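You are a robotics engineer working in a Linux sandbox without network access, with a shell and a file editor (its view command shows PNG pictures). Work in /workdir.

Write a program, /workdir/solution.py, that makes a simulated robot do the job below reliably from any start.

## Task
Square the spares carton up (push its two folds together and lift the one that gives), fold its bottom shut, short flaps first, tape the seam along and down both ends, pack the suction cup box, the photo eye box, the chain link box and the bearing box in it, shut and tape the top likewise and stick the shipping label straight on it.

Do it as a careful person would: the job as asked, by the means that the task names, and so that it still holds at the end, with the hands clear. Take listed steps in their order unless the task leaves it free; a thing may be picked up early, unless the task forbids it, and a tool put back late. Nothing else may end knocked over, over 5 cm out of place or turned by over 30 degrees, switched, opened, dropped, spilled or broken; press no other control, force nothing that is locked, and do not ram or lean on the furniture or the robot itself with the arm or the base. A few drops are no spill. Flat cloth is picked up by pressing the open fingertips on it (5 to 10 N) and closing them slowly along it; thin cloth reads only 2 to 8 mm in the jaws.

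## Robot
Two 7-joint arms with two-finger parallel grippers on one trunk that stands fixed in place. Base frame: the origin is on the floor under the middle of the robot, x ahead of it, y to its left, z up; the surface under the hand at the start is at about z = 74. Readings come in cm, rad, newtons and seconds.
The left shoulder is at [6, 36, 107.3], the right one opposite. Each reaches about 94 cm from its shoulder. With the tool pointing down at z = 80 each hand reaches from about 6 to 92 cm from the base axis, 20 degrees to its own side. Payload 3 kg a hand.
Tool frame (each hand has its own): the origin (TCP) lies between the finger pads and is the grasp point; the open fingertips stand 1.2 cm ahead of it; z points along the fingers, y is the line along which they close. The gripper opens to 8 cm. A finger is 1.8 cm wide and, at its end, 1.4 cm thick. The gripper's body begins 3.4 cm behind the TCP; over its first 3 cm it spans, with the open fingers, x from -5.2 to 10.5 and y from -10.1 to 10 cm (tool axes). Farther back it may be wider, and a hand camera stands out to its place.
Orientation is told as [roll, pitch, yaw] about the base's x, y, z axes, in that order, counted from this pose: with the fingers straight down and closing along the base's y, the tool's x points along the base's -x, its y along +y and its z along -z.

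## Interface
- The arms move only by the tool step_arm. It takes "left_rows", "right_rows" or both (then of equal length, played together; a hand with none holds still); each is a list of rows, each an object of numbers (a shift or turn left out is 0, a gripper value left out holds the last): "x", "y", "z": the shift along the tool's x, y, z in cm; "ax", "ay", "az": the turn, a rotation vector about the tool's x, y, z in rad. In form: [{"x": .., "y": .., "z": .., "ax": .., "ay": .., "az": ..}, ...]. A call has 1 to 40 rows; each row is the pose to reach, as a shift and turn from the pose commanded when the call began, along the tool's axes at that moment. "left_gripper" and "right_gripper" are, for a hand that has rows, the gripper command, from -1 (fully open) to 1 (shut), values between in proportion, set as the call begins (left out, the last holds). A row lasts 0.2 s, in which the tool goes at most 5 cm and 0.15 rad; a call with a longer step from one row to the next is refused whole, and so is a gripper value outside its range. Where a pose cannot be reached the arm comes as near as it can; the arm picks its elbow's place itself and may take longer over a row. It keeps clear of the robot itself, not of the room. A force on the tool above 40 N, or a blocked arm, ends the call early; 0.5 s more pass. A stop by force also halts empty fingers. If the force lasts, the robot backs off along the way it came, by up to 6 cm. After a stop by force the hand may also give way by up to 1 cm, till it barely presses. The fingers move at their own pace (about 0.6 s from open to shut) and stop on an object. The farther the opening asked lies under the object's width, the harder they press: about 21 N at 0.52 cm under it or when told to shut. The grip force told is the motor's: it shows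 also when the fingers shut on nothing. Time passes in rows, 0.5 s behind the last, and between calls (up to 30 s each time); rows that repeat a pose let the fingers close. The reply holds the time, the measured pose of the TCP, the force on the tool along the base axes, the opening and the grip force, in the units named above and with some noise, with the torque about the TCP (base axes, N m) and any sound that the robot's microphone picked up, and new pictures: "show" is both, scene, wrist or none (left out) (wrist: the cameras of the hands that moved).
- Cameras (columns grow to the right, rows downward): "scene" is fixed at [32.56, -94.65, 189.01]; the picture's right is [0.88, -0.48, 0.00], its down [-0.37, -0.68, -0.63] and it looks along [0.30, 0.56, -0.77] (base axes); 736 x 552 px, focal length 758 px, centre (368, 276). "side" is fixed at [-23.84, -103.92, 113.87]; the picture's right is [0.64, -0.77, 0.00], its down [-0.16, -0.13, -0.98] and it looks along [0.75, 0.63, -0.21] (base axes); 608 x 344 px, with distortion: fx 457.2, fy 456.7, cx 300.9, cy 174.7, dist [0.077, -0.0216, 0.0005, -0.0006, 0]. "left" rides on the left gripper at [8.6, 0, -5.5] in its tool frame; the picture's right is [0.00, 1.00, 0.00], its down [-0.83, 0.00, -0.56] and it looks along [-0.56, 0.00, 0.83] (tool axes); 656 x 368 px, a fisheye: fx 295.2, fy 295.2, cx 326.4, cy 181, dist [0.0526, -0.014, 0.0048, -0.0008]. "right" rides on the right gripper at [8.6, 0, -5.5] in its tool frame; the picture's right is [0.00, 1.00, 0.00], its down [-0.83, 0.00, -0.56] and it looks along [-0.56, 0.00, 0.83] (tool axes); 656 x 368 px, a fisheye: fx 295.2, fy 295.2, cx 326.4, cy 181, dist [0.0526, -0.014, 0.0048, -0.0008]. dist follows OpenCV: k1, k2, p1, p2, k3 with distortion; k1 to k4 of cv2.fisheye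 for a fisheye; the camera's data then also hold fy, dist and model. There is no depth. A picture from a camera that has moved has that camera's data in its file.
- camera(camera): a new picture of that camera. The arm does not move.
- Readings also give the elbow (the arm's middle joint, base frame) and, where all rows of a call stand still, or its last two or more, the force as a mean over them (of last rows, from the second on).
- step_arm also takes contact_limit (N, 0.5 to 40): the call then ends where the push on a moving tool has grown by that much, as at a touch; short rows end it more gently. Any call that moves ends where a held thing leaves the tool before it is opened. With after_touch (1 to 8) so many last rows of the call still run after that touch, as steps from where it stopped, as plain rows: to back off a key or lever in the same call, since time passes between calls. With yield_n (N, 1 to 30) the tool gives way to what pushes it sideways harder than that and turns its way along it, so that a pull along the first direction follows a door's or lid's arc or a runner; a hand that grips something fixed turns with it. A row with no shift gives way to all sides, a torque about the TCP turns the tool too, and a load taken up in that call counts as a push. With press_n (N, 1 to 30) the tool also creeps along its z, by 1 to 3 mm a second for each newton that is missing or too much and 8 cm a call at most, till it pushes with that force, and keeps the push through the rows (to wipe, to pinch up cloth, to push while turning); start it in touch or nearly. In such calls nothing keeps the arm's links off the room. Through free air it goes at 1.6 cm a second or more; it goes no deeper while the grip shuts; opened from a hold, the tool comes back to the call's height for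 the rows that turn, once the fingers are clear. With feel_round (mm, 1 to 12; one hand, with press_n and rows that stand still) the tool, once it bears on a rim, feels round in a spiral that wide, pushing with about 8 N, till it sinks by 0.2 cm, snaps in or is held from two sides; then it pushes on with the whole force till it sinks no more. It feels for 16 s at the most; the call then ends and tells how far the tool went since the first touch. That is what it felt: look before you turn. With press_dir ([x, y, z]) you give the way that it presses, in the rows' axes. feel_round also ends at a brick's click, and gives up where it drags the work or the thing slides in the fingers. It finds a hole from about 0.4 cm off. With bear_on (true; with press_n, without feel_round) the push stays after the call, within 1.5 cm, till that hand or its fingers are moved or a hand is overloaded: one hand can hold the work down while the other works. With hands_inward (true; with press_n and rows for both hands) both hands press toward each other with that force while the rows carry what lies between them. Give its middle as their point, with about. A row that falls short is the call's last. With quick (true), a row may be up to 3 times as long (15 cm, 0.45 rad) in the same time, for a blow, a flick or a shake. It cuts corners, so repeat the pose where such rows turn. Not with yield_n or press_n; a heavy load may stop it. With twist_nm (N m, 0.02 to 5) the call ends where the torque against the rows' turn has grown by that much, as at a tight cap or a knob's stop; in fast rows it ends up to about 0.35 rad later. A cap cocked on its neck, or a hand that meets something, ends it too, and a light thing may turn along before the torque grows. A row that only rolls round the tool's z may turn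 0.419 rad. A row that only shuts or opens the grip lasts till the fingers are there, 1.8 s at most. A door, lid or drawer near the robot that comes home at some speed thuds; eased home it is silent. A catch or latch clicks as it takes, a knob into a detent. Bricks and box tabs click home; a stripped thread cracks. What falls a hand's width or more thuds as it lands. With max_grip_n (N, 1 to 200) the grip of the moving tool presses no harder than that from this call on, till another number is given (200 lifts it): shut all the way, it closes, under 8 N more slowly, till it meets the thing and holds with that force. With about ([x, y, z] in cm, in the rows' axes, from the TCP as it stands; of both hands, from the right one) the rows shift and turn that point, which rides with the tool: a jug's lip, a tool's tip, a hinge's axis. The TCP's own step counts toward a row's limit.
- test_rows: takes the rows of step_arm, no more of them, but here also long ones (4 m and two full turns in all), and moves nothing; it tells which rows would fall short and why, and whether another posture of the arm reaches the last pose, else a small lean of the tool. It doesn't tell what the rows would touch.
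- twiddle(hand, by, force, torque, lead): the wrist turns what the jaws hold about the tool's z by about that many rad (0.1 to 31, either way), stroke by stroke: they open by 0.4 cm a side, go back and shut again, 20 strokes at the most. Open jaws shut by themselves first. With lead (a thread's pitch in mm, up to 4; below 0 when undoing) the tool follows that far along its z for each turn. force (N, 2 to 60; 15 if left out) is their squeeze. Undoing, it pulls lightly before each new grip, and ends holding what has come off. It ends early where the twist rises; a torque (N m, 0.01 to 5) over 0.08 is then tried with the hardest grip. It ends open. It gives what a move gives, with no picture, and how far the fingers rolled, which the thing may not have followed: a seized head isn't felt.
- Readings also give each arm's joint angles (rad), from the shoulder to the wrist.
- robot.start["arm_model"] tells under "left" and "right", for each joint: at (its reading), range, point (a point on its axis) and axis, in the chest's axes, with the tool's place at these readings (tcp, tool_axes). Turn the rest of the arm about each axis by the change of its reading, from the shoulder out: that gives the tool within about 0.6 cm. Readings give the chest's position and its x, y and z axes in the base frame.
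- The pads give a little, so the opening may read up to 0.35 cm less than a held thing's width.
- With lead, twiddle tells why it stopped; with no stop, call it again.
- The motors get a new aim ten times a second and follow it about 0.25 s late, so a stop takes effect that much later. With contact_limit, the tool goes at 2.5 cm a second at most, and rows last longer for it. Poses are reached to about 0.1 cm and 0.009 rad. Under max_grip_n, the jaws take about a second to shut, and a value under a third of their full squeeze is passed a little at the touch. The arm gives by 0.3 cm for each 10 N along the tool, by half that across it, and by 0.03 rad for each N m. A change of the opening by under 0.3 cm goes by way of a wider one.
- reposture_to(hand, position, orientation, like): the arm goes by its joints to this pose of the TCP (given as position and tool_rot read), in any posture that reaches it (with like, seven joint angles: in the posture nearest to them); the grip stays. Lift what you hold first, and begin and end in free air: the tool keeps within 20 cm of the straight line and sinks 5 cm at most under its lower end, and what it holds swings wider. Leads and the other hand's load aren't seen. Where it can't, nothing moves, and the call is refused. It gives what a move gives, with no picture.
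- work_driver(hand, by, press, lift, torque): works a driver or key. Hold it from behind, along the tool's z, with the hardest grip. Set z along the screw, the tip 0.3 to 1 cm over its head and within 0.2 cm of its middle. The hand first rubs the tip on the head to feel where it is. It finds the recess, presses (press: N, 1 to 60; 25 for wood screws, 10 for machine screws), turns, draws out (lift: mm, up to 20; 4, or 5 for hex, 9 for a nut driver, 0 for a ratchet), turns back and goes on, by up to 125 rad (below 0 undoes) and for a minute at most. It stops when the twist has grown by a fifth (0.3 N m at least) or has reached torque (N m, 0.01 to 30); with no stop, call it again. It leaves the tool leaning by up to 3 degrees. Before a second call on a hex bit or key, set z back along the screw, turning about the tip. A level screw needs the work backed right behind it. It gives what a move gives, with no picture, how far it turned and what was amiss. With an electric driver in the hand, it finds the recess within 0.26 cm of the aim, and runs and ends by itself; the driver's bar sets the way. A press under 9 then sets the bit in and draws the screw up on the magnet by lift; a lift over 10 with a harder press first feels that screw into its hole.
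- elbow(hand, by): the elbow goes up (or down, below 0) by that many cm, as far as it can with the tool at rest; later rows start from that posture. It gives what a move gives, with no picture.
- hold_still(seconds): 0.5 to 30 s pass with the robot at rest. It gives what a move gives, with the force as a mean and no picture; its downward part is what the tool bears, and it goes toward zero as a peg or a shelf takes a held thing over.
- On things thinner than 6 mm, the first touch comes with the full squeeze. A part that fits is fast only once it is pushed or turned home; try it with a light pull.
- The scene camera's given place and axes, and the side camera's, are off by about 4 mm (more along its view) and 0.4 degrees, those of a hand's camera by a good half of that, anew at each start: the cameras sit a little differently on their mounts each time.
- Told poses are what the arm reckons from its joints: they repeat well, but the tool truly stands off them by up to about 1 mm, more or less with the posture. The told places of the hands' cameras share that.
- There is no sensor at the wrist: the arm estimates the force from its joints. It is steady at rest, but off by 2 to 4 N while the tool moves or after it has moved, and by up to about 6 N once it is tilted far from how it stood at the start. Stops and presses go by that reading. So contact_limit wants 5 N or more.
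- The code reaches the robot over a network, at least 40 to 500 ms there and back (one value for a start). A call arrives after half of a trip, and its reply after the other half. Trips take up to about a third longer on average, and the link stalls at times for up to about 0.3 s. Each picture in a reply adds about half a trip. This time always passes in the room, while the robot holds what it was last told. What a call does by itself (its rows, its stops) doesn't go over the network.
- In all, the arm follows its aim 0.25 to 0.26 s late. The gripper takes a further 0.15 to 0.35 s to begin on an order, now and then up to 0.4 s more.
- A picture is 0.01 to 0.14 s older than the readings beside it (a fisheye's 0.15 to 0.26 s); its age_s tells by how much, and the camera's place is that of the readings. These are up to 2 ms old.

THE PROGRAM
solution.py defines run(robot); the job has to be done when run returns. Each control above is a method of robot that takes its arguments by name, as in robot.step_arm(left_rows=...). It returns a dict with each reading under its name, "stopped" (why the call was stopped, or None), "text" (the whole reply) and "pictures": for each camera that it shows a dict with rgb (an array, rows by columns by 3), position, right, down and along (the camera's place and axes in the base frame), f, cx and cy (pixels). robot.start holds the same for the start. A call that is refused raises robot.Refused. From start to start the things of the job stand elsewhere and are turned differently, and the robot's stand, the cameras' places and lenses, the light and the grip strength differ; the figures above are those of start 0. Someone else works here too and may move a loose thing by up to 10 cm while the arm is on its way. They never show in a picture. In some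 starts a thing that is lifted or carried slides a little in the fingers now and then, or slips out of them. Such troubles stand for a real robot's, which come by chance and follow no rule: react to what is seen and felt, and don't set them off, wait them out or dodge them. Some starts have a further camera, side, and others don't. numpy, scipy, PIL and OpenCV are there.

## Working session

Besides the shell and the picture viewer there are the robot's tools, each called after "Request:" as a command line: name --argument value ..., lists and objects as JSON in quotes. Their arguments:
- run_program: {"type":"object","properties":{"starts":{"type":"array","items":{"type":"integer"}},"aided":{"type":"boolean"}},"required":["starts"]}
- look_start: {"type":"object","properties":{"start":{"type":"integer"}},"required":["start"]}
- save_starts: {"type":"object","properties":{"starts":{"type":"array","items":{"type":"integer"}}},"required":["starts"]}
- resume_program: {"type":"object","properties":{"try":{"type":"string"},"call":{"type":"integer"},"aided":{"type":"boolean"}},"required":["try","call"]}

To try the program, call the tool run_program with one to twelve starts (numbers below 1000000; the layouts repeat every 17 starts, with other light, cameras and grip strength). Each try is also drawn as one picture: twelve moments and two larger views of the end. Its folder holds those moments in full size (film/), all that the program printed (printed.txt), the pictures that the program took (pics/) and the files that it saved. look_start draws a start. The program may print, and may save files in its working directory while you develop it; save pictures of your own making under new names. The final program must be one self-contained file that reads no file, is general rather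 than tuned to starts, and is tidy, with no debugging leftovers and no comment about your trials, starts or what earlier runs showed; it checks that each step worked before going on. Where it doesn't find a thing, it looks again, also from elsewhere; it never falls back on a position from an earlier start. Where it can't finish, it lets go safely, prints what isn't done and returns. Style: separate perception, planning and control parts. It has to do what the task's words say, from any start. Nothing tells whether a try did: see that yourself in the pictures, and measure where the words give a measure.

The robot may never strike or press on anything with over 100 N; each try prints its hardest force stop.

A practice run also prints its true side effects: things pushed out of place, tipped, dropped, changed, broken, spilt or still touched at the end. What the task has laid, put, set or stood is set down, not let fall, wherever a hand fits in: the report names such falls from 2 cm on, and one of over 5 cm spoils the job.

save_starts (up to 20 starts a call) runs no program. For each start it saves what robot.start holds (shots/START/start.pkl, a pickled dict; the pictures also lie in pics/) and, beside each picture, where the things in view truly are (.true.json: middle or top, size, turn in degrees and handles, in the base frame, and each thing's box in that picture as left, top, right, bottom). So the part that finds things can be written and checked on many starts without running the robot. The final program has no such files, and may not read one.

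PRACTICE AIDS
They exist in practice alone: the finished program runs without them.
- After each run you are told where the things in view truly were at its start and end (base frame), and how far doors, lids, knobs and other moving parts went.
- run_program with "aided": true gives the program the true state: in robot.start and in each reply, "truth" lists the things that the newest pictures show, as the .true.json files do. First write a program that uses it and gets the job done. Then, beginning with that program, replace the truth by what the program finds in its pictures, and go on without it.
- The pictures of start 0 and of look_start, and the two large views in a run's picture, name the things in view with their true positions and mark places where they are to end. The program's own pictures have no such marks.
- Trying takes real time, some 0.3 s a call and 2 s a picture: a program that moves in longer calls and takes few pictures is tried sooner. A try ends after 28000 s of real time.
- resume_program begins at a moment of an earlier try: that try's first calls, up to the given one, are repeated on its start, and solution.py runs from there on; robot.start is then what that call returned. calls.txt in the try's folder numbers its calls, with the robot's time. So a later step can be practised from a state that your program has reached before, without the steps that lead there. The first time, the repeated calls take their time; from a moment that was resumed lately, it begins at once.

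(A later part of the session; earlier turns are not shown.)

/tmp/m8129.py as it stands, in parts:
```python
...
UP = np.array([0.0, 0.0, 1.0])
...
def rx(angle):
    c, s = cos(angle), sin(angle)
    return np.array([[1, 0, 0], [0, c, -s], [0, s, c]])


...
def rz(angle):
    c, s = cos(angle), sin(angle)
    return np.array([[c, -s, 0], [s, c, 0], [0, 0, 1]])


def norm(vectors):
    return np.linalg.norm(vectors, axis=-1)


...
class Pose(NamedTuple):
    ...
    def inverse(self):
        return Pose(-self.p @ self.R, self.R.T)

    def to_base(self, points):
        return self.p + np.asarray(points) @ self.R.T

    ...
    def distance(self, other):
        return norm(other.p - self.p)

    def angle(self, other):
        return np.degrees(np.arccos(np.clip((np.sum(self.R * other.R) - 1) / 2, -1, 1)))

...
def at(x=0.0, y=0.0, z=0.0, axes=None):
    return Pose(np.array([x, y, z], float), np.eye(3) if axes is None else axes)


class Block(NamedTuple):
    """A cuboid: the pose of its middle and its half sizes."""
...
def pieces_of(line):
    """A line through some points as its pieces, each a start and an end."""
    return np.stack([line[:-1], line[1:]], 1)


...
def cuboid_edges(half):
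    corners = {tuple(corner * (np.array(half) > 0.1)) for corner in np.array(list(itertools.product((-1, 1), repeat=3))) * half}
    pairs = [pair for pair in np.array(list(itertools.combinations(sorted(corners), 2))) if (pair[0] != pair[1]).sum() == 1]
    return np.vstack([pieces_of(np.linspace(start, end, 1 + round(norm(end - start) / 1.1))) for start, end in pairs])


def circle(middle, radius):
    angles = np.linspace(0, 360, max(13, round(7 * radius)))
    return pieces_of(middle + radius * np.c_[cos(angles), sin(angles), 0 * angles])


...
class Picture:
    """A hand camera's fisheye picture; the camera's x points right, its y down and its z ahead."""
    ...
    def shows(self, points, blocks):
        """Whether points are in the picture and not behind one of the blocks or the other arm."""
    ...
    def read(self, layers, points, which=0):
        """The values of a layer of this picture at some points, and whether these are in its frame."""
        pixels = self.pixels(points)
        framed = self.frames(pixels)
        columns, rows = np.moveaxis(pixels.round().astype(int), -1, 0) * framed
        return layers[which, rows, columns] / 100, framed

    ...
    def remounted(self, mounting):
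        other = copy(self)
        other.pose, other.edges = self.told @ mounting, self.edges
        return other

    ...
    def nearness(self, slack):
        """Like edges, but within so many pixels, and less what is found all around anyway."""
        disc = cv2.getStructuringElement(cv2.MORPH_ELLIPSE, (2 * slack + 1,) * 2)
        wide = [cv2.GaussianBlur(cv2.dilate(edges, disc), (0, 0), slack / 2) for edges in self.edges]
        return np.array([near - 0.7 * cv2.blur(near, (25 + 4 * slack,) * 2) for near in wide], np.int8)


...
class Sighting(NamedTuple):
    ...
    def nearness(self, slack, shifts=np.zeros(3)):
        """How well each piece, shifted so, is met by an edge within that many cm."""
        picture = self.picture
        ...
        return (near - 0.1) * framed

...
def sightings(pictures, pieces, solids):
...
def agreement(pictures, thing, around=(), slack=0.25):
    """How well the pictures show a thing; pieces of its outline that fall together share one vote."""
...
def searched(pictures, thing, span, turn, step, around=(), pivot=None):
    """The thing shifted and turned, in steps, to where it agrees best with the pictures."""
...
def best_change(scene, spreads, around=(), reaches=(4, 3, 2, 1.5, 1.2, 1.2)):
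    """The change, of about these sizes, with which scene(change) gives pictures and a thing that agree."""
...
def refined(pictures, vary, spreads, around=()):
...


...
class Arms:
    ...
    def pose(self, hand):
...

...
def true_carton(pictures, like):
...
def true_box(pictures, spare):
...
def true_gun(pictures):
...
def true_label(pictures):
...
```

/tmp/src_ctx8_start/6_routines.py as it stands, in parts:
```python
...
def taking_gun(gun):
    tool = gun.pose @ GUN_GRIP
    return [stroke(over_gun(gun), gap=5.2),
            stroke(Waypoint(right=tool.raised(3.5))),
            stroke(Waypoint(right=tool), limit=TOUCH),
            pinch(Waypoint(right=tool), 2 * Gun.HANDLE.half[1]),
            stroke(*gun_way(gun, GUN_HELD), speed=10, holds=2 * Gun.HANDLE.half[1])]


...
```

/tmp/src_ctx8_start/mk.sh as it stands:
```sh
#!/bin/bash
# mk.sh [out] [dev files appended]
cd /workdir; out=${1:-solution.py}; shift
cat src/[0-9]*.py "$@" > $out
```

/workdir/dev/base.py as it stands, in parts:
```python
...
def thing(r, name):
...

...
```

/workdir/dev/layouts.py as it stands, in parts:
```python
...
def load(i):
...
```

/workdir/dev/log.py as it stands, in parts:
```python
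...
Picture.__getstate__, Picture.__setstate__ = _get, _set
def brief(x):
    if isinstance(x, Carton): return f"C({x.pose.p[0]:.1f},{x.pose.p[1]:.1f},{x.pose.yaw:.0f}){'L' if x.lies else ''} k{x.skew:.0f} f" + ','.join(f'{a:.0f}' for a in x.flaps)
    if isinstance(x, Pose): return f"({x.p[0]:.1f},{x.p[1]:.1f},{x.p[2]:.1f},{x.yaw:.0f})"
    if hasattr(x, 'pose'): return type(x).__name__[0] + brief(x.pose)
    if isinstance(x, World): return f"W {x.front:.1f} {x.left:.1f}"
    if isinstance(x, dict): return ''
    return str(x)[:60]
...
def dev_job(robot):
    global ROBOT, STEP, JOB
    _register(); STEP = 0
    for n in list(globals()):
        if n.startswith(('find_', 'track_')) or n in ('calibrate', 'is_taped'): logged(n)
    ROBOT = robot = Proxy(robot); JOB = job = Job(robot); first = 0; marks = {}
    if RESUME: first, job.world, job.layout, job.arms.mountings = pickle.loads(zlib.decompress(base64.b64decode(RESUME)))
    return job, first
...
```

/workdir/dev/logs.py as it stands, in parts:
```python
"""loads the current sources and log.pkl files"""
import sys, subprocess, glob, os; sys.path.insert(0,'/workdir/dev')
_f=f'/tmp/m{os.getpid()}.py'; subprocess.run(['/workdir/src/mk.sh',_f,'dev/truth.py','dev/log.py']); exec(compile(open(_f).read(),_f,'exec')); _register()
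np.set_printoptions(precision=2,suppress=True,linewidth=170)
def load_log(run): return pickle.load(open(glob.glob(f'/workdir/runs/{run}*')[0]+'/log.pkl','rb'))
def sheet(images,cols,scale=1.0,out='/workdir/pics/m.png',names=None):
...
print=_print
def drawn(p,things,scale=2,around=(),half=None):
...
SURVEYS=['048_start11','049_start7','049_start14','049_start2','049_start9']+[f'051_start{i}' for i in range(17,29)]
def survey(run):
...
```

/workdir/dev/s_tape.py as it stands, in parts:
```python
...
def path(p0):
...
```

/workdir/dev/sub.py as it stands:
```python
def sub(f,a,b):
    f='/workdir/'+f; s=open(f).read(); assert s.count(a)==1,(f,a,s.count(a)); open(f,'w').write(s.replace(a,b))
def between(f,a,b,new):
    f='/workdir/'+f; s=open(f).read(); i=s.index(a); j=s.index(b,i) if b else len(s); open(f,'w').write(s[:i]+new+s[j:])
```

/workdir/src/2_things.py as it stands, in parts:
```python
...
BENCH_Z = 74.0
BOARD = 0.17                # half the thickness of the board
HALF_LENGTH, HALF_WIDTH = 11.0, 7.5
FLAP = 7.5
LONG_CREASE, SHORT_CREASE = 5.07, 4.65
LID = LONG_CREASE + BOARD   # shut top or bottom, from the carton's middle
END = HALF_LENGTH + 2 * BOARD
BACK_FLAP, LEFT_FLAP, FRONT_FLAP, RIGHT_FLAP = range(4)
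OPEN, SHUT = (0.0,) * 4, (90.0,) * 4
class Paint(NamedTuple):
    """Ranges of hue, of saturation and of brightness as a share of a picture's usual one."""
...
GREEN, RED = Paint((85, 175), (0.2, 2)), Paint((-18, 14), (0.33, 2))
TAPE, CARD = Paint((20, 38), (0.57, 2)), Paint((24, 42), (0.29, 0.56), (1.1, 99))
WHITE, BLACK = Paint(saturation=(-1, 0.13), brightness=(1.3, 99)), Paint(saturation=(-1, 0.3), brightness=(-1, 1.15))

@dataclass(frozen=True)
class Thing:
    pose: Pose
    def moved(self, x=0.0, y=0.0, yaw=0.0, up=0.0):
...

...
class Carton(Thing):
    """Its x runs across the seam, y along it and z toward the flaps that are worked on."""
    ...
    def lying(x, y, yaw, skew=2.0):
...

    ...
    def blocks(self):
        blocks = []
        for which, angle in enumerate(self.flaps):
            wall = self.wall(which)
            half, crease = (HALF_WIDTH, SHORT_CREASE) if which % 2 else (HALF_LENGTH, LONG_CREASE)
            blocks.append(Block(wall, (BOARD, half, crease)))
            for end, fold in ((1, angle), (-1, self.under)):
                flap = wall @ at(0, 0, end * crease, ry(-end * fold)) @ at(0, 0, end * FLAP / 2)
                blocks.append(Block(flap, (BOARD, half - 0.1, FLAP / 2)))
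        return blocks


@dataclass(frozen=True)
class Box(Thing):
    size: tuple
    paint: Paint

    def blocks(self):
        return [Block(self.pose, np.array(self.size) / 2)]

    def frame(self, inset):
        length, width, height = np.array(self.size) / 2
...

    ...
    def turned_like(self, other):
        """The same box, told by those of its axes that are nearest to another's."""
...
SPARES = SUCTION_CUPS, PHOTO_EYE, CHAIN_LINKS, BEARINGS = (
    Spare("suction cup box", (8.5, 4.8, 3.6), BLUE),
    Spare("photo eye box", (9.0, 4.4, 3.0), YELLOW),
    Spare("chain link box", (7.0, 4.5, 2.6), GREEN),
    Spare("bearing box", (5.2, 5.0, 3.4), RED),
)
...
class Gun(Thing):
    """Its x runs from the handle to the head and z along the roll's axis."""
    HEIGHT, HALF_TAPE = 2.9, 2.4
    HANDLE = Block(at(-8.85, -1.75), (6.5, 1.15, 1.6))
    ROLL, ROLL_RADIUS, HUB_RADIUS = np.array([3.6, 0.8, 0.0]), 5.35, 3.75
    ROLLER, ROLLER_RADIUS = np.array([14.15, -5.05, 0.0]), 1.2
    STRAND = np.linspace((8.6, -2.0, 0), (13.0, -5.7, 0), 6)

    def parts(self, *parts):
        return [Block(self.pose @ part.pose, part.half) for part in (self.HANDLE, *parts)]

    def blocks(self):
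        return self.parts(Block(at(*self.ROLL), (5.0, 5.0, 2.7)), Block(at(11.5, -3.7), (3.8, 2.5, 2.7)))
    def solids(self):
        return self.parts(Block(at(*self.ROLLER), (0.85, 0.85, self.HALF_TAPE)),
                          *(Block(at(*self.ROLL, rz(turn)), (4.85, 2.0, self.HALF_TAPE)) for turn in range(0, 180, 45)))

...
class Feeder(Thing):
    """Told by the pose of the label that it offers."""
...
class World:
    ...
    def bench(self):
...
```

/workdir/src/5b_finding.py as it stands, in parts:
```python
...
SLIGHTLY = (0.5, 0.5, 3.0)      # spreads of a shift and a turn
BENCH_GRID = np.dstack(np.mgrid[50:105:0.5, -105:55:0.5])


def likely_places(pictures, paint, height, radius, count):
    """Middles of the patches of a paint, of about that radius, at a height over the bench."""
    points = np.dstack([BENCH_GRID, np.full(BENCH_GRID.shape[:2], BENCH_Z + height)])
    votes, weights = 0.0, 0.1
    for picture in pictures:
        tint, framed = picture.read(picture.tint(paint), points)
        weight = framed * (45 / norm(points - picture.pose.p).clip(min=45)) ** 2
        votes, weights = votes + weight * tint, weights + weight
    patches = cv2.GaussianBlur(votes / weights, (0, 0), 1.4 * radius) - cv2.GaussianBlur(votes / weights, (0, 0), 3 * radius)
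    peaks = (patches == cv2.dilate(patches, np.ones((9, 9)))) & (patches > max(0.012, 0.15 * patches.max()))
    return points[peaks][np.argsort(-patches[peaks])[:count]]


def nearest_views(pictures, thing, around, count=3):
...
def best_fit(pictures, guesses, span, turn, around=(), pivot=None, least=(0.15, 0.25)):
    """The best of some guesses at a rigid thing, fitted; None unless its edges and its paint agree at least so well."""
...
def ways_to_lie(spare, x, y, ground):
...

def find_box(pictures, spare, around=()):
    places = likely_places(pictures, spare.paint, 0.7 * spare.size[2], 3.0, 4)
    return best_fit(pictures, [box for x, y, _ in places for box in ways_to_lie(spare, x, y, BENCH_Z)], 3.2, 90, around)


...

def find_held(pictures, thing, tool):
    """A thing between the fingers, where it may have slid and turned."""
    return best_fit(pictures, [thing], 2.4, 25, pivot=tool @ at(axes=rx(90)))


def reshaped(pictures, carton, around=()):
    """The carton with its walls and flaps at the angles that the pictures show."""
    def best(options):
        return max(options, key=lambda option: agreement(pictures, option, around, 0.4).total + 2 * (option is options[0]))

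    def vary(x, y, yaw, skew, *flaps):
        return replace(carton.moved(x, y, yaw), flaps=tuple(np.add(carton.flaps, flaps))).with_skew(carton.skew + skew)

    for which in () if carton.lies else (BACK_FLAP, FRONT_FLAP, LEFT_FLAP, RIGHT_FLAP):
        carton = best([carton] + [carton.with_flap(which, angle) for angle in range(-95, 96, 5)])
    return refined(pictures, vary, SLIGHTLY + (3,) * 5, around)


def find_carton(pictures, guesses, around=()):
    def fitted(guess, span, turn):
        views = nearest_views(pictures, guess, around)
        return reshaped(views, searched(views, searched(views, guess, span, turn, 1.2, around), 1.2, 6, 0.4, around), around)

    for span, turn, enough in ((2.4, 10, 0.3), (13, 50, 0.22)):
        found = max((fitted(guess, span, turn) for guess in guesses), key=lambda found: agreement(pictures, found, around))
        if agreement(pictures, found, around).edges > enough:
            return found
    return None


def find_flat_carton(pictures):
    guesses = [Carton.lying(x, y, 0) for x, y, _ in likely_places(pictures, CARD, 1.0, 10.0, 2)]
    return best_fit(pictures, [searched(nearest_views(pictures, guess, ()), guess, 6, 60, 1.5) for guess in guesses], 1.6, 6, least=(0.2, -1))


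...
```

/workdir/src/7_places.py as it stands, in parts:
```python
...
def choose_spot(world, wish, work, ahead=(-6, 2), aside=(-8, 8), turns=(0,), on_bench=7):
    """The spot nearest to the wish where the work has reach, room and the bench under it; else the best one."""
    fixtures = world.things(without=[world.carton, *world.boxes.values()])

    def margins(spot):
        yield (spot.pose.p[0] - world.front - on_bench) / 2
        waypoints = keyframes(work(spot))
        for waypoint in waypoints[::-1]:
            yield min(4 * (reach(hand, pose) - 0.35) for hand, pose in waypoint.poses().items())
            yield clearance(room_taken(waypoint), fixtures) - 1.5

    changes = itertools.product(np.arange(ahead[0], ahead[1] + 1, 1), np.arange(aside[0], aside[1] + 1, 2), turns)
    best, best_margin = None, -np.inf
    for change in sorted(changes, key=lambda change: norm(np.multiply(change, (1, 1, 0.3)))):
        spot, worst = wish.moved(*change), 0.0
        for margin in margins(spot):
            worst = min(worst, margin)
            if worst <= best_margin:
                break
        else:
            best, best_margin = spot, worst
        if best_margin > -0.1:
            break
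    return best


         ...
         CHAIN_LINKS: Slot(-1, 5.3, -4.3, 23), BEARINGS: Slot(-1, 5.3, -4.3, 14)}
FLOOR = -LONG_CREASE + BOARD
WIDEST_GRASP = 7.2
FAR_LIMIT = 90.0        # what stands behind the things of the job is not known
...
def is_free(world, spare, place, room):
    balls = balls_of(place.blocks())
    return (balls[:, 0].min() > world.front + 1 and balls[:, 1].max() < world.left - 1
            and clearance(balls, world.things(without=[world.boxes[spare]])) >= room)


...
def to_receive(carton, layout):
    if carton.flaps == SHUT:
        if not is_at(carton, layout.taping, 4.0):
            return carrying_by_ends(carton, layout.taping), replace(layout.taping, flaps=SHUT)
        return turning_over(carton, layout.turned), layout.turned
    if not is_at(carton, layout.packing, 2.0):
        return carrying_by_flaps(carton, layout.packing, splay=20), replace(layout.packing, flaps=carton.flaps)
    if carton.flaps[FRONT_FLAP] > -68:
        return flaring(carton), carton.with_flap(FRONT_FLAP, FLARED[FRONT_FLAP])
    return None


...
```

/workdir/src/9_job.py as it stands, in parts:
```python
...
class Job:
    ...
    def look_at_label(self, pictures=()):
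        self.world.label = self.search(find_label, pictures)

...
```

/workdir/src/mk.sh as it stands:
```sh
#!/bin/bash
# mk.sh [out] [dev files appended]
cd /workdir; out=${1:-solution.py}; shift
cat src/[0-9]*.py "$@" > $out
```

View /workdir/pics/m.png

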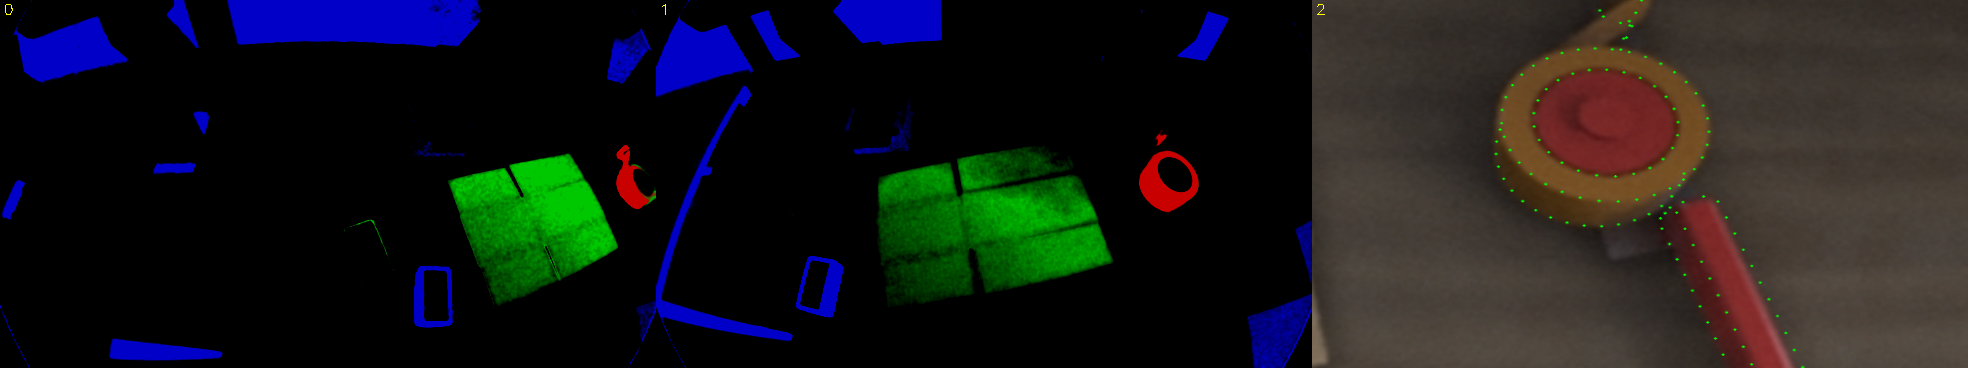

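```bash
cd /workdir && cat > /tmp/e.py <<'E'
import sys,re; sys.path.insert(0,'/workdir/dev')
from sub import *
f='src/2_things.py'
sub(f,"Paint((24, 42), (0.29, 0.56), (1.1, 99))","Paint((20, 48), (0.2, 0.56), (1.2, 99))")
between(f,'@dataclass\nclass World',None,'''class Bench(NamedTuple):
    front: float
    left: float

    def block(self):
        return Block(at(self.front + 50, self.left - 100, BENCH_Z - 5), (50, 100, 5))

    def grid(self, height):
        x, y = np.mgrid[self.front:self.front + 50:0.5, self.left - 140:self.left:0.5]
        return np.dstack([x, y, np.full(x.shape, BENCH_Z + height)])


@dataclass
class World:
    """Where the things were seen last."""
    bench: Bench
    carton: Carton = None
    gun: Gun = None
    feeder: Feeder = None
    boxes: dict = field(default_factory=dict)       # on the bench, by Spare
    packed: dict = field(default_factory=dict)      # in the carton's frame, by Spare

    def things(self, without=()):
        things = [self.carton, self.gun, self.feeder, *self.boxes.values()]
        return [thing for thing in things if not any(thing is other for other in (None, *without))]

    def blocks(self, without=()):
        return [block for thing in self.things(without) for block in thing.blocks()]

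    def solids(self, without=()):
        return [block for thing in self.things(without) for block in thing.solids()]

    def outline(self):
        return np.vstack([thing.outline() for thing in self.things()])

    def obstacles(self, without=()):
        return [self.bench.block()] + self.blocks(without)
''')
for f in ('src/7_places.py','src/9_job.py'):
    s=open(f).read(); s=s.replace('world.things(','world.blocks(').replace('world.front','world.bench.front').replace('world.left','world.bench.left').replace('world.label','world.feeder'); open(f,'w').write(s)
f='src/5b_finding.py'
sub(f,"BENCH_GRID = np.dstack(np.mgrid[50:105:0.5, -105:55:0.5])\n","")
between(f,"def likely_places","    votes, weights = 0.0",'''def likely_places(pictures, points, paint, radius, count):
    """Middles of the patches of a paint, of about that radius, among a grid of points."""
''')
between(f,"def find_box","def find_held",'''def find_box(pictures, world, spare):
    places = likely_places(pictures, world.bench.grid(0.7 * spare.size[2]), spare.paint, 3.0, 4)
    guesses = [box for x, y, _ in places for box in ways_to_lie(spare, x, y, BENCH_Z)]
    return best_fit(pictures, guesses, 3.2, 90, world.solids(without=[world.boxes.get(spare)]))


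def find_gun(pictures, world):
    around, guesses = world.solids(without=[world.gun]), []
    for place, side in itertools.product(likely_places(pictures, world.bench.grid(Gun.HEIGHT), TAPE, 5.0, 3), (0, 180)):
        gun = Gun(at(*place, rx(side)) @ at(*-Gun.ROLL))
        guesses.append(searched(nearest_views(pictures, gun, around), gun, 4.5, 180, 1.5, around, at(*place)))
    return best_fit(pictures, guesses, 1.6, 10, around)


def find_feeder(pictures, world):
    places = likely_places(pictures, world.bench.grid(Feeder.HEIGHT), WHITE, 4.0, 4)
    return best_fit(pictures, [Feeder(at(*place)) for place in places], 3.2, 70, world.solids(without=[world.feeder]))


''')
between(f,"def find_flat_carton",None,'''def find_flat_carton(pictures, bench):
    guesses = [Carton.lying(x, y, 0) for x, y, _ in likely_places(pictures, bench.grid(1.0), CARD, 10.0, 3)]
    guesses = [searched(nearest_views(pictures, guess, ()), guess, 7.5, 60, 1.5) for guess in guesses]
    return best_fit(pictures, guesses, 1.6, 6, least=(0.2, -1))


def find_bench(pictures):
    def edge(start, end, direction, places):
        line = pieces_of(np.linspace((*start, BENCH_Z), (*end, BENCH_Z), 60)) + places[0] * np.array(direction)
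        shifts = np.outer(places - places[0], direction)
        return places[np.argmax(sum(seen.nearness(0.3, shifts).sum(1) for seen in sightings(pictures, line, ())))]

    return Bench(edge((0, -70), (0, 20), (1, 0, 0), np.arange(48, 64, 0.25)), edge((60, 0), (105, 0), (0, 1, 0), np.arange(15, 60, 0.25)))


def find_world(pictures):
    world = World(find_bench(pictures))
    world.carton = find_flat_carton(pictures, world.bench)
    world.feeder = find_feeder(pictures, world)
    world.gun = find_gun(pictures, world)
    for spare in SPARES:
        world.boxes[spare] = find_box(pictures, world, spare)
    return world if len(world.things()) == 3 + len(SPARES) else None


def calibrated(pictures, world):
    """How the cameras sit on their mounts, and the world, such that pictures from all sides agree."""
    def changed(change):
        mountings = {hand: Pose(part[:3], Rotation.from_rotvec(part[3:], degrees=True).as_matrix())
                     for hand, part in zip(HANDS, change[:12].reshape(2, 6))}
        carton, gun, feeder, *boxes = (thing.moved(*part) for thing, part in zip(world.things(), change[12:].reshape(-1, 3)))
        return mountings, World(world.bench, carton, gun, feeder, dict(zip(SPARES, boxes)))

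    def scene(change):
        mountings, things = changed(change)
        return [picture.remounted(mountings[picture.hand]) for picture in pictures], things

    return changed(best_change(scene, (0.15, 0.15, 0.25, 0.15, 0.15, 0.15) * 2 + SLIGHTLY * len(world.things()), reaches=(3, 2, 1.5, 1.2, 1.2)))
''')
E
python3 /tmp/e.py; cat > dev/p_survey.py <<'E'
exec(open('/workdir/dev/logs.py').read())
def err(f,t):
    if isinstance(f,Box): f=f.turned_like(t)
    return f'{f.pose.distance(t.pose):.2f}/{f.pose.angle(t.pose):.1f}'
for r in SURVEYS[int(sys.argv[1])::2]:
    P=survey(r); t0=time.time(); w=find_world(P); t1=time.time()
    if w is None: print(r,'NONE'); continue
    m,w=calibrated(P,w); pickle.dump((m,w),open(f'/workdir/runs/{r}/cal.pkl','wb'))
    T=[true_carton(P,Carton(at(),2)),true_gun(P),true_label(P)]+[true_box(P,s) for s in SPARES]
    print(r[9:],*map(err,w.things(),T),*(np.r_[x.p,Rotation.from_matrix(x.R).as_rotvec(degrees=True)].round(1) for x in m.values()),f'{t1-t0:.0f}s {time.time()-t1:.0f}s',flush=True)
E
cat > dev/two.sh <<'E'
export OMP_NUM_THREADS=1; cd /workdir; (python3 $1 0 > /tmp/a.txt 2>&1 & python3 $1 1 > /tmp/b.txt 2>&1; wait); cat /tmp/a.txt /tmp/b.txt
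E
bash dev/two.sh dev/p_survey.py
```

```text
Still running in the background as job /tmp/bash_jobs.1000/920d9a20344a (pid 8151).
```

```bash
cat /tmp/a.txt /tmp/b.txt; ps aux | grep -v grep | grep python | head; cat /tmp/bash_jobs.1000/920d9a20344a/{stderr,rc}; free -m
```

```text
11 0.08/0.0 0.17/0.2 0.23/0.3 0.13/0.1 0.14/0.0 0.23/0.5 0.12/0.2 [ 0.2  0.  -0.1  0.1 -0.1  0. ] [ 0.1  0.   0.1  0.1 -0.2 -0.1] 13s 53s
14 0.22/0.5 0.34/0.0 0.12/0.3 0.11/0.3 0.07/0.4 0.09/0.5 0.11/0.2 [ 0.1  0.1 -0.1  0.1 -0.   0. ] [ 0.2 -0.1  0.5 -0.2 -0.1 -0. ] 15s 60s
9 0.11/0.2 0.22/0.2 0.20/0.7 0.11/0.5 0.02/0.7 0.05/0.6 0.10/0.2 [-0.   0.1  0.1 -0.1  0.1  0. ] [ 0.  -0.   0.4  0.   0.3 -0.1] 16s 52s
18 0.15/0.2 0.13/0.0 0.17/0.7 0.01/0.3 0.19/0.3 0.08/0.2 0.11/1.1 [ 0.1 -0.  -0.3  0.2  0.   0.1] [-0.1 -0.1 -0.2 -0.4  0.3 -0. ] 16s 52s
20 0.32/0.4 0.38/0.5 0.21/0.7 0.07/1.0 0.08/0.6 0.16/0.2 0.14/0.1 [-0.1  0.3  0.4  0.1  0.2 -0.3] [ 0.   0.1 -0.   0.   0.2 -0.2] 15s 58s
22 0.17/0.6 0.17/0.5 0.29/0.5 0.19/0.6 0.22/0.2 0.12/0.8 0.20/0.0 [-0.1  0.2  0.2  0.1  0.3  0.2] [ 0.   0.  -0.3 -0.1 -0.   0.3] 20s 61s
24 0.06/0.0 0.25/0.2 0.04/0.1 0.15/0.1 0.13/0.6 0.12/0.4 0.10/0.8 [0.  0.3 0.2 0.1 0.2 0.2] [ 0.1 -0.1  0.5 -0.3 -0.1 -0. ] 15s 66s
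26 0.08/0.3 0.19/0.2 0.09/0.2 0.03/0.4 0.05/0.2 0.07/0.5 0.05/0.3 [ 0.   0.1  0.1  0.1 -0.1  0.2] [ 0.2 -0.   0.2 -0.1  0.1  0.2] 22s 66s
28 0.08/0.3 0.16/0.3 0.13/0.4 0.18/0.1 0.07/0.2 0.14/0.4 0.08/0.4 [ 0.3 -0.1  0.2 -0.1  0.1 -0. ] [ 0.2  0.   0.2  0.1 -0.1 -0.1] 20s 61s
7 0.08/0.2 0.26/0.0 0.10/0.0 0.05/0.3 0.07/0.1 0.07/0.7 0.02/0.8 [ 0.2 -0.  -0.1  0.1  0.2  0. ] [ 0.  -0.   0.3 -0.1  0.1 -0.1] 12s 56s
2 0.13/0.3 0.11/0.5 0.14/0.3 0.07/0.3 0.07/0.1 0.01/0.4 0.12/1.9 [ 0.1 -0.1  0.1  0.2 -0.1 -0.2] [-0.1  0.1  0.2  0.2  0.4 -0.1] 14s 58s
17 0.00/0.0 0.22/0.2 0.20/0.5 0.16/0.3 0.12/0.2 0.15/0.5 0.14/0.3 [ 0.3  0.1 -0.5 -0.1 -0.  -0.3] [ 0.  -0.   0.5 -0.1  0.1 -0. ] 14s 52s
19 0.15/0.1 0.34/1.1 0.12/0.2 0.09/0.5 0.06/0.0 0.05/0.5 0.09/0.8 [-0.1  0.3  0.   0.2  0.  -0.2] [-0.2 -0.1  0.   0.1  0.4  0. ] 12s 52s
21 0.34/0.2 0.20/0.4 0.50/0.2 0.46/0.4 0.29/1.2 0.16/0.0 0.16/0.6 [-0.2  0.1 -0.3 -0.   0.   0.5] [-0.1 -0.1 -0.3 -0.2  0.2  0.4] 16s 52s
23 0.09/0.0 0.33/0.7 0.11/0.1 0.09/0.6 0.18/0.1 0.04/0.1 0.17/0.2 [-0.1  0.4  0.1  0.2  0.2 -0.1] [ 0.  -0.1 -0.1  0.   0.1  0. ] 16s 59s
25 0.05/0.1 0.42/0.8 0.15/0.1 0.08/0.2 0.08/0.1 0.01/0.7 0.09/0.8 [ 0.1  0.2  0.4  0.2  0.1 -0.1] [ 0.  -0.  -0.4 -0.1 -0.2  0.2] 13s 64s
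27 0.17/0.1 0.37/0.2 0.28/0.1 0.07/0.6 0.09/0.4 0.09/0.0 0.09/0.0 [ 0.   0.4  0.3  0.1 -0.1 -0.1] [-0.  -0.1 -0.   0.3  0.2  0. ] 16s 64s
0
               total        used        free      shared  buff/cache   available
Mem:            3984         302        3731          13         149        3681
Swap:              0           0           0
```

```bash
cd /workdir && python3 - <<'E'
import sys; sys.path.insert(0,'/workdir/dev')
from sub import *
sub('dev/log.py',"def brief(x):","""def _copy(self): o = object.__new__(Picture); o.__dict__.update(self.__dict__); return o
Picture.__copy__ = _copy
def brief(x):""")
sub('dev/log.py','f"W {x.front:.1f} {x.left:.1f}"','f"W {x.bench}"')
E
cat >> dev/logs.py <<'E'
def cal(run): return pickle.load(open(f'/workdir/runs/{run}/cal.pkl','rb'))
def recal(P,m):
    for p in P: p.pose=p.told@m[p.hand]
    return P
E
cat > /tmp/a.py <<'E'
exec(open('/workdir/dev/logs.py').read())
@dataclass(frozen=True)
class G2(Gun):
    q: tuple
    def solids(self): return [Block(self.pose@at(-8.85,-1.75),(6.2,.8,1.1))]+super().solids()[1:]
    def outline(self):
        q=self.q
        def circ(c,r,r0): return c+circle(np.zeros(3),r0)*r/r0
        roll=self.ROLL+(q[0],q[1],0)
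        tape=np.vstack([circ(roll,5.35+q[2],5.35),pieces_of(self.STRAND+np.outer(np.linspace(q[3],q[4],6),(.64,.77,0)))])
        rl=circ(self.ROLLER+(q[5],q[6],0),1.2+q[7],1.2)
        h=cuboid_edges((6.5,1.15,1.6))/(6.5,1.15,1.6)*(np.array((6.5,1.1,1.4))+q[8:11])+(-8.85,-1.75,0)+q[11:14]
        return self.pose.to_base(np.vstack([tape+(2.4+q[14])*UP,tape-(2.4+q[15])*UP,rl+(2.5+q[16])*UP,rl-2.5*UP,circ(roll+(2.4+q[14])*UP,3.75+q[17],3.75),h]))
Q=[]
for r in SURVEYS:
    P=recal(survey(r),cal(r)[0])[3:]; g=true_gun(P)
    Q.append(best_change(lambda c:(P,G2(g.pose,c)),(0.3,)*18))
print('roll x y r, strand a b, roller x y r, handle half(6.5,1.1,1.4), handle c, top, bottom, rollertop, hub'); print(np.median(Q,0)); print(np.std(Q,0))
E
OMP_NUM_THREADS=1 python3 /tmp/a.py
```

```text
roll x y r, strand a b, roller x y r, handle half(6.5,1.1,1.4), handle c, top, bottom, rollertop, hub
[ 0.04  0.07  0.07 -0.   -0.01 -0.08 -0.08 -0.02 -0.06 -0.12  0.01  0.14 -0.01 -0.09 -0.03 -0.15  0.01  0.  ]
[0.19 0.12 0.02 0.25 0.27 0.21 0.14 0.02 0.05 0.09 0.09 0.19 0.17 0.09 0.09 0.09 0.08 0.03]
```

```bash
cd /workdir && python3 - <<'E'
import sys; sys.path.insert(0,'/workdir/dev')
from sub import *
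f='src/2_things.py'
sub(f,"HEIGHT, HALF_TAPE = 2.9, 2.4","HEIGHT, HALF_TAPE, GRIP_WIDTH = 2.9, 2.4, 2.3")
sub(f,"Block(at(-8.85, -1.75), (6.5, 1.15, 1.6))","Block(at(-8.8, -1.75), (6.45, 1.0, 1.4))")
sub(f,"np.array([3.6, 0.8, 0.0]), 5.35","np.array([3.6, 0.87, 0.0]), 5.4")
for f in ('src/6_routines.py','src/9_job.py'):
    s=open(f).read(); open(f,'w').write(s.replace('2 * Gun.HANDLE.half[1]','Gun.GRIP_WIDTH'))
E
cat >> dev/logs.py <<'E'
FULL=SURVEYS[:5]
def calls(run,*names):
    m=cal(run)[0]
    return [(s,n,(recal(a[0],m),*a[1:]),k,o) for s,n,a,k,o in load_log(run) if n in names]
E
cat > /tmp/a.py <<'E'
exec(open('/workdir/dev/logs.py').read())
ims=[];names=[]
for i,(s,n,a,k,o) in enumerate(calls('049_start7','track_carton')):
    t=true_carton(a[0],a[1])
    for p in a[0]:
        g=agreement([p],t); ims.append(drawn(p,[t],1)); names.append(f'{i} s{s} {p.hand[0]} {g.total:.0f} {g.edges:.2f}')
print(len(ims)); sheet(ims,6,.5,names=names)
E
OMP_NUM_THREADS=1 python3 /tmp/a.py
```

```text
34
```

View /workdir/pics/m.png

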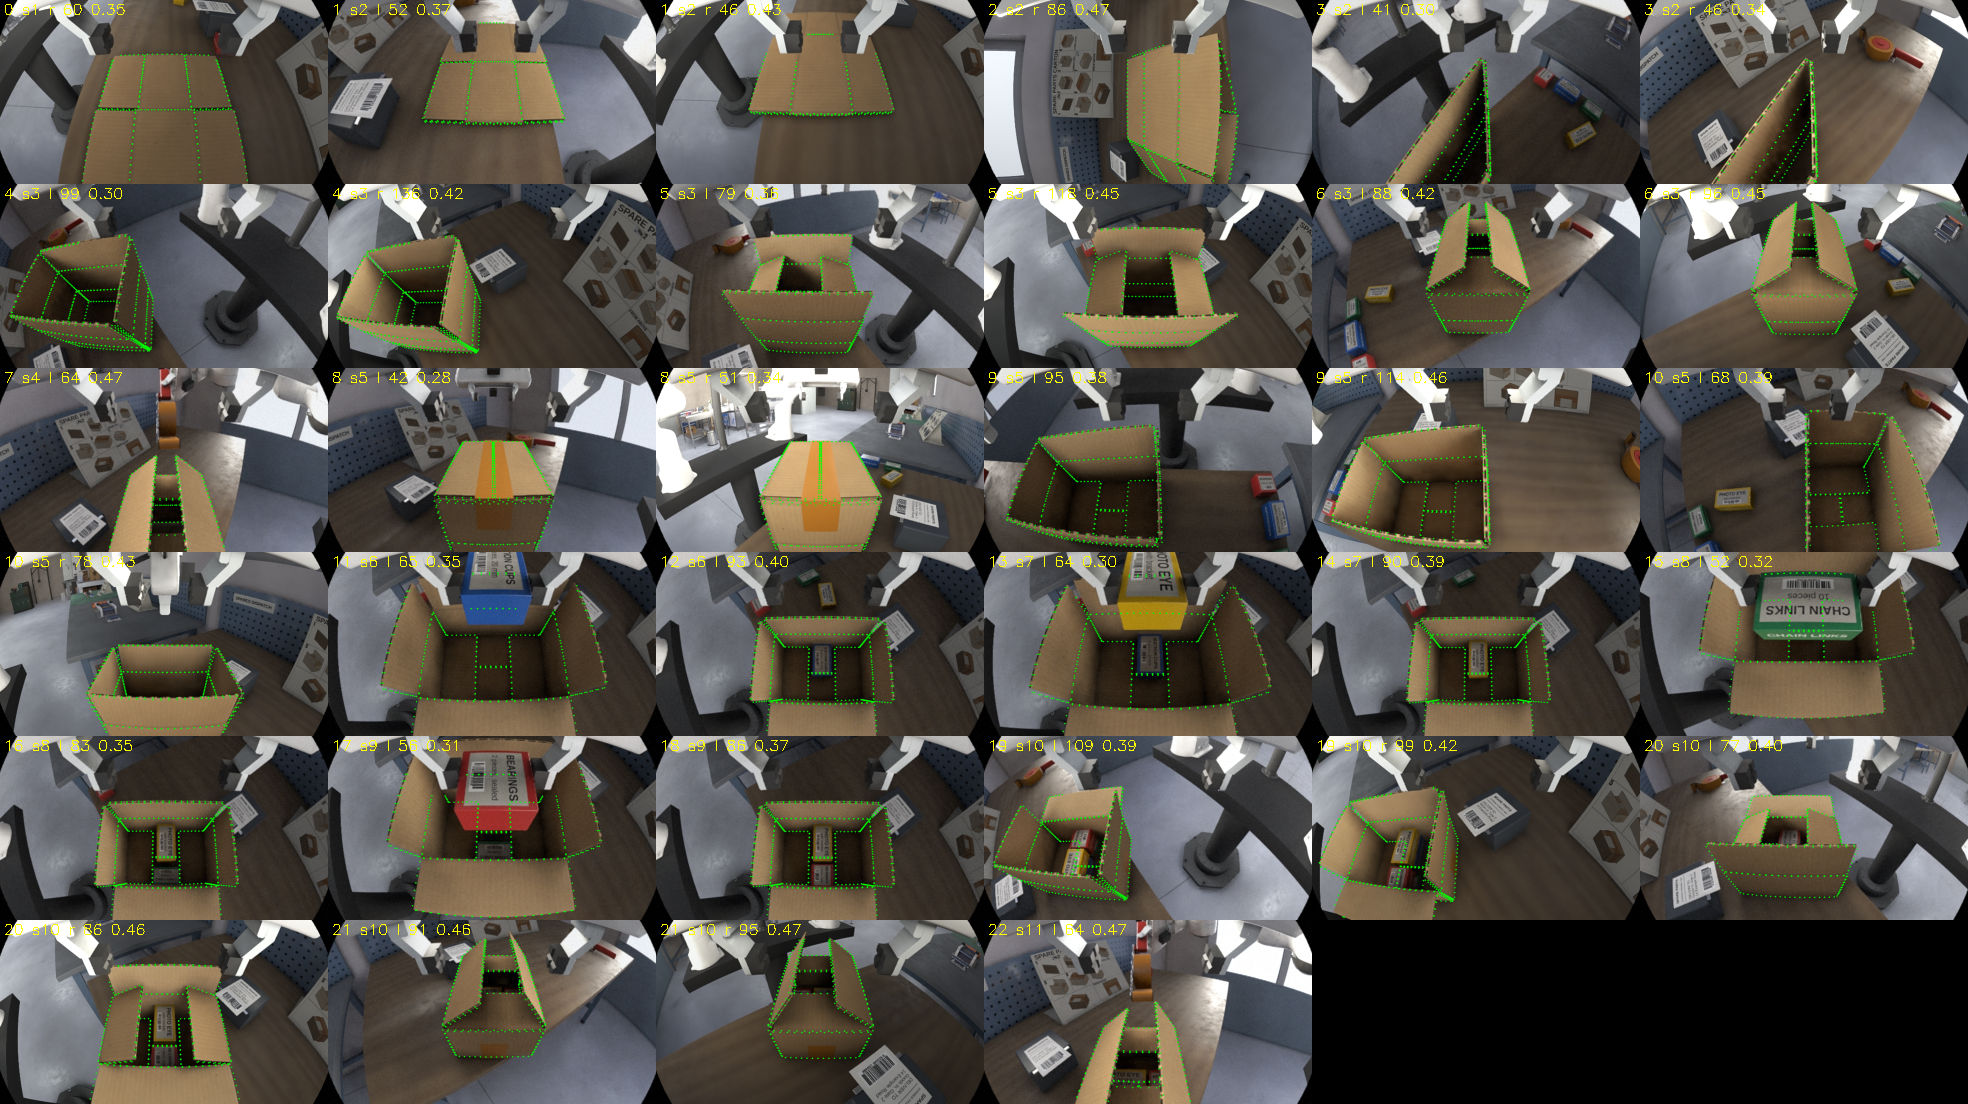

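```bash
cd /workdir && cat > /tmp/e.py <<'E'
import sys,re; sys.path.insert(0,'/workdir/dev')
from sub import *
f='src/2_things.py'
sub(f,"""                blocks.append(Block(flap, (BOARD, half - 0.1, FLAP / 2)))
        return blocks
""","""                blocks.append(Block(flap, (BOARD, half - 0.1, FLAP / 2)))
        return blocks

    def tape_lines(self, aside):
        \"\"\"Points beside the middle of the tape: on the right end, along the seam and on the left end.\"\"\"
        lines = (((-END, LID - 3.6), (-END, LID - 1), 4), ((-10.4, LID), (10.4, LID), 20), ((END, LID - 1), (END, LID - 3.6), 4))
        return [self.pose.to_base(np.linspace((aside, *start), (aside, *end), count)) for start, end, count in lines]

    def outline(self):
        \"\"\"Flaps stay shut only under tape.\"\"\"
        tape = [pieces_of(line) for aside in (-HALF_TAPE, HALF_TAPE) if self.flaps == SHUT for line in self.tape_lines(aside)]
        return np.vstack([super().outline(), *tape])
""")
sub(f,"FLAP = 7.5\n","FLAP, HALF_TAPE = 7.5, 2.4\n")
sub(f,"HEIGHT, HALF_TAPE, GRIP_WIDTH = 2.9, 2.4, 2.3","HEIGHT, GRIP_WIDTH = 2.9, 2.3")
s=open(f).read(); open(f,'w').write(s.replace('self.HALF_TAPE','HALF_TAPE'))
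f='src/5b_finding.py'
sub(f,"""    for which in () if carton.lies""","""    if carton.flaps == SHUT:
        return refined(pictures, carton.moved, SLIGHTLY, around)
    for which in () if carton.lies""")
between(f,"def find_carton","def find_flat_carton",'''def find_carton(pictures, world, guesses):
    """The carton in about one of the guessed shapes, near where it was guessed or, failing that, farther off."""
    around = world.solids(without=[world.carton])

    def fitted(guess, span, turn):
        views = nearest_views(pictures, guess, around)
        return reshaped(views, searched(views, searched(views, guess, span, turn, 1.2, around), 1.2, 6, 0.4, around), around)

    for span, turn, enough in ((2.4, 10, 0.3), (13, 50, 0.22)):
        found = max((fitted(guess, span, turn) for guess in guesses), key=lambda found: agreement(pictures, found, around))
        if agreement(pictures, found, around).edges > enough:
            return found
    return None


def track_carton(pictures, carton, around=()):
    """The carton's exact place, if it still stands about where it did."""
    found = refined(pictures, searched(pictures, carton, 1.5, 5, 0.5, around).moved, SLIGHTLY, around)
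    return found if agreement(pictures, found, around).edges > 0.22 else None


def find_packed(pictures, carton, spare):
    """A box in the open carton, told in the carton's frame."""
    walls, floor = carton.solids(), carton.pose.p[2] + FLOOR
    x, y = np.mgrid[-HALF_WIDTH:HALF_WIDTH:0.5, -HALF_LENGTH:HALF_LENGTH:0.5]
    places = likely_places(pictures, carton.pose.to_base(np.dstack([x, y, 0 * x])), spare.paint, 3.0, 2)
    guesses = [box for x, y, _ in places for ground in (floor, floor + 3.1) for box in ways_to_lie(spare, x, y, ground)]
    box = best_fit(pictures, guesses, 3.2, 90, walls)
    if box is None:
        return None
    box = refined(pictures, box.moved, SLIGHTLY + (0.5,), walls)
    return replace(box, pose=carton.pose.inverse() @ box.pose)


def tape_cover(pictures, carton):
    """For the seam and both its ends, the share that is seen to differ from the card on either side."""
    def covered(picture, lines):
        layers = np.log(cv2.GaussianBlur(picture.rgb, (0, 0), 1.2) + 8.0).transpose(2, 0, 1)
        card, tape = 100 * picture.read(layers, lines[..., None, :], np.arange(3))[0].reshape(2, 2, -1, 3)
        seen = picture.shows(lines.reshape(-1, 3), carton.solids()).reshape(4, -1).all(0)
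        return seen & (norm(card[:, None] - tape).min((0, 1)) > 0.2)

    parts = zip(*(carton.tape_lines(aside) for aside in (-5.0, 5.0, -0.8, 0.8)))
    return [np.any([covered(picture, np.array(lines)) for picture in pictures], 0).mean() for lines in parts]


''')
sub('src/7_places.py',"FLOOR = -LONG_CREASE + BOARD\n","")
sub('src/2_things.py',"END = HALF_LENGTH","FLOOR = BOARD - LONG_CREASE\nEND = HALF_LENGTH")
E
python3 /tmp/e.py; cat > dev/p_carton.py <<'E'
exec(open('/workdir/dev/logs.py').read())
rng=np.random.default_rng(0)
for r in FULL[int(sys.argv[1])::2]:
    w=cal(r)[1]; w.boxes={}; last=w.carton; print('==',r); out=[]; tr=[]; far=[]
    for s,n,a,k,o in calls(r,'find_carton','track_carton','is_taped'):
        P=a[0]; t0=time.time()
        if n=='find_carton':
            f=find_carton(P,w,a[1]); t=o
            if f is None: out.append(f's{s} NONE'); last=t; continue
            last=f; d=(f.pose.distance(t.pose),f.pose.angle(t.pose),abs(f.skew-t.skew),np.abs(np.subtract(f.flaps,t.flaps)).max())
            out.append((f'\n  s{s} {brief(f)} vs {brief(t)} ' if (np.array(d)>(.35,1.5,3,7)).any() else '')+f'{d[0]:.2f}({agreement(P,f).edges:.2f},{time.time()-t0:.0f}s)')
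        elif n=='track_carton':
            t=true_carton(P,a[1]); f=track_carton(P,last); tr.append(f's{s}NONE({last.pose.distance(t.pose):.1f})' if f is None else f'{f.pose.distance(t.pose):.2f}/{agreement(P,f).edges:.2f}')
            for i in range(4):
                g=last.moved(*rng.uniform(3,10)*rz(rng.uniform(0,360))[:2,0],rng.normal(0,8)); g=refined(P,searched(P,g,1.5,5,.5).moved,SLIGHTLY)
                if g.pose.distance(t.pose)>.6: far.append((round(float(agreement(P,g).edges),2),s))
        else: out.append(f'tape{np.round(tape_cover(P,replace(last,flaps=SHUT)),2)}{o}')
        for p in P: p.__dict__.pop('edges',0)
    print(*out); print('track',*tr); print('false',sorted(far)[-5:],flush=True)
E
bash dev/two.sh dev/p_carton.py
```

```text
== 048_start11

  s1 C(64.0,-27.1,2)L k3 f3,1,-8,0 vs C(64.2,-27.1,2)L k2 f0,0,0,-0 0.16(0.45,2s) 0.08(0.45,2s) 0.21(0.34,3s) 0.32(0.35,4s) 0.29(0.38,5s) 0.28(0.42,5s) 0.15(0.39,4s) 0.11(0.39,2s) tape[1. 1. 1.]True 0.22(0.40,3s) 0.30(0.43,5s) 0.12(0.47,4s) 0.11(0.46,4s) 0.22(0.47,4s) 0.16(0.47,4s) 0.13(0.43,2s) tape[0. 1. 0.]True 0.16(0.39,2s)
track 0.19/0.35 0.21/0.41 0.14/0.46 0.12/0.34 0.20/0.35 0.19/0.35 0.20/0.43 0.23/0.45 0.15/0.39 0.11/0.40 0.21/0.38 0.11/0.41 0.10/0.45 0.10/0.36 0.13/0.43 0.10/0.35 0.11/0.43 0.15/0.35 0.12/0.44 0.12/0.38 0.18/0.40 0.17/0.44 0.13/0.46
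false [(0.18, 5), (0.19, 8), (0.2, 2), (0.2, 5), (0.29, 4)]
== 049_start14
0.08(0.47,2s) 0.06(0.47,2s) 0.10(0.41,3s) 0.06(0.39,4s) 0.16(0.41,5s) 0.10(0.44,4s) 
  s3 C(65.0,-16.0,30) k90 f51,-16,53,86 vs C(65.0,-16.0,30) k90 f50,87,50,87 0.05(0.37,4s) 0.05(0.42,2s) tape[1. 1. 1.]True 0.12(0.43,3s) 0.14(0.45,4s) 0.14(0.51,5s) 0.08(0.53,4s) 0.14(0.49,4s) 0.03(0.49,4s) 0.05(0.44,1s) tape[1. 1. 1.]True
track 0.35/0.37 0.07/0.44 0.23/0.48 0.18/0.34 0.07/0.39 0.10/0.42 0.05/0.47 0.20/0.45 0.07/0.41 0.07/0.45 0.04/0.45 0.14/0.43 0.09/0.45 0.09/0.45 0.20/0.38 0.09/0.44 0.13/0.39 0.09/0.44 0.11/0.36 0.10/0.45 0.07/0.39 0.07/0.46 0.09/0.49 0.18/0.48
false [(0.17, 8), (0.17, 8), (0.19, 7), (0.2, 5), (0.2, 8)]
== 049_start9
0.25(0.46,2s) 0.23(0.46,1s) 0.19(0.47,1s) 0.13(0.45,1s) 0.04(0.39,3s) 0.15(0.38,4s) 0.16(0.41,4s) 0.05(0.47,4s) 0.01(0.44,4s) 0.02(0.43,3s) tape[0.  0.1 0. ]False 0.02(0.45,3s) tape[0.  0.1 0. ]False 0.01(0.45,3s) tape[0.   0.15 0.  ]False 0.02(0.44,3s) tape[0.   0.15 0.  ]False
track 0.26/0.34 0.26/0.34 0.25/0.33 0.14/0.43 0.18/0.48 0.29/0.30 0.11/0.40 0.11/0.44 0.04/0.49
false [(0.15, 3), (0.16, 2), (0.18, 1), (0.21, 2), (0.25, 2)]
== 049_start7
0.12(0.44,2s) 0.06(0.46,2s) 0.04(0.34,3s) 0.17(0.33,4s) 0.10(0.36,5s) 0.10(0.41,5s) 0.01(0.41,4s) 0.01(0.39,1s) tape[1. 1. 1.]True 0.04(0.41,3s) 0.11(0.41,4s) 0.07(0.48,5s) 0.05(0.49,4s) 0.14(0.47,4s) 0.06(0.46,4s) 0.03(0.44,2s) tape[1. 1. 1.]True
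track 0.13/0.35 0.14/0.40 0.13/0.48 0.17/0.34 0.08/0.33 0.07/0.38 0.00/0.44 0.19/0.46 0.08/0.35 0.03/0.42 0.08/0.40 0.19/0.35 0.09/0.39 0.22/0.31 0.07/0.38 0.23/0.32 0.14/0.34 0.07/0.31 0.12/0.36 0.05/0.39 0.03/0.44 0.07/0.47 0.19/0.45
false [(0.14, 9), (0.16, 5), (0.16, 8), (0.21, 2), (0.37, 4)]
== 049_start2

  s1 C(64.2,-27.5,1)L k3 f1,-1,-12,0 vs C(64.2,-27.5,1)L k2 f0,0,0,-0 0.10(0.46,2s) 0.13(0.46,2s) 0.20(0.34,3s) 
  s2 C(65.0,-13.7,58) k89 f-2,1,-10,2 vs C(65.0,-13.8,58) k90 f-0,-1,0,-1 0.12(0.31,5s) 0.12(0.37,5s) 0.10(0.41,5s) 0.05(0.40,5s) 0.08(0.33,2s) tape[1.  0.1 0. ]True 0.19(0.38,3s) 0.15(0.40,5s) 0.02(0.45,4s) 0.04(0.48,5s) 0.08(0.48,4s) 0.24(0.40,4s) s11 NONE tape[0. 1. 0.]False 0.05(0.47,3s) tape[0.   0.95 0.  ]False
track 0.40/0.35 0.12/0.40 0.13/0.40 0.26/0.29 0.08/0.32 0.17/0.38 0.07/0.43 0.13/0.49 0.02/0.32 0.25/0.40 0.04/0.33 0.08/0.45 0.09/0.48 0.13/0.34 0.08/0.46 0.09/0.47 0.16/0.34 0.17/0.45 0.20/0.36 0.16/0.46 0.14/0.36 0.15/0.46 0.06/0.48 0.26/0.38
false [(0.16, 7), (0.17, 6), (0.17, 6), (0.19, 7), (0.2, 8)]
```

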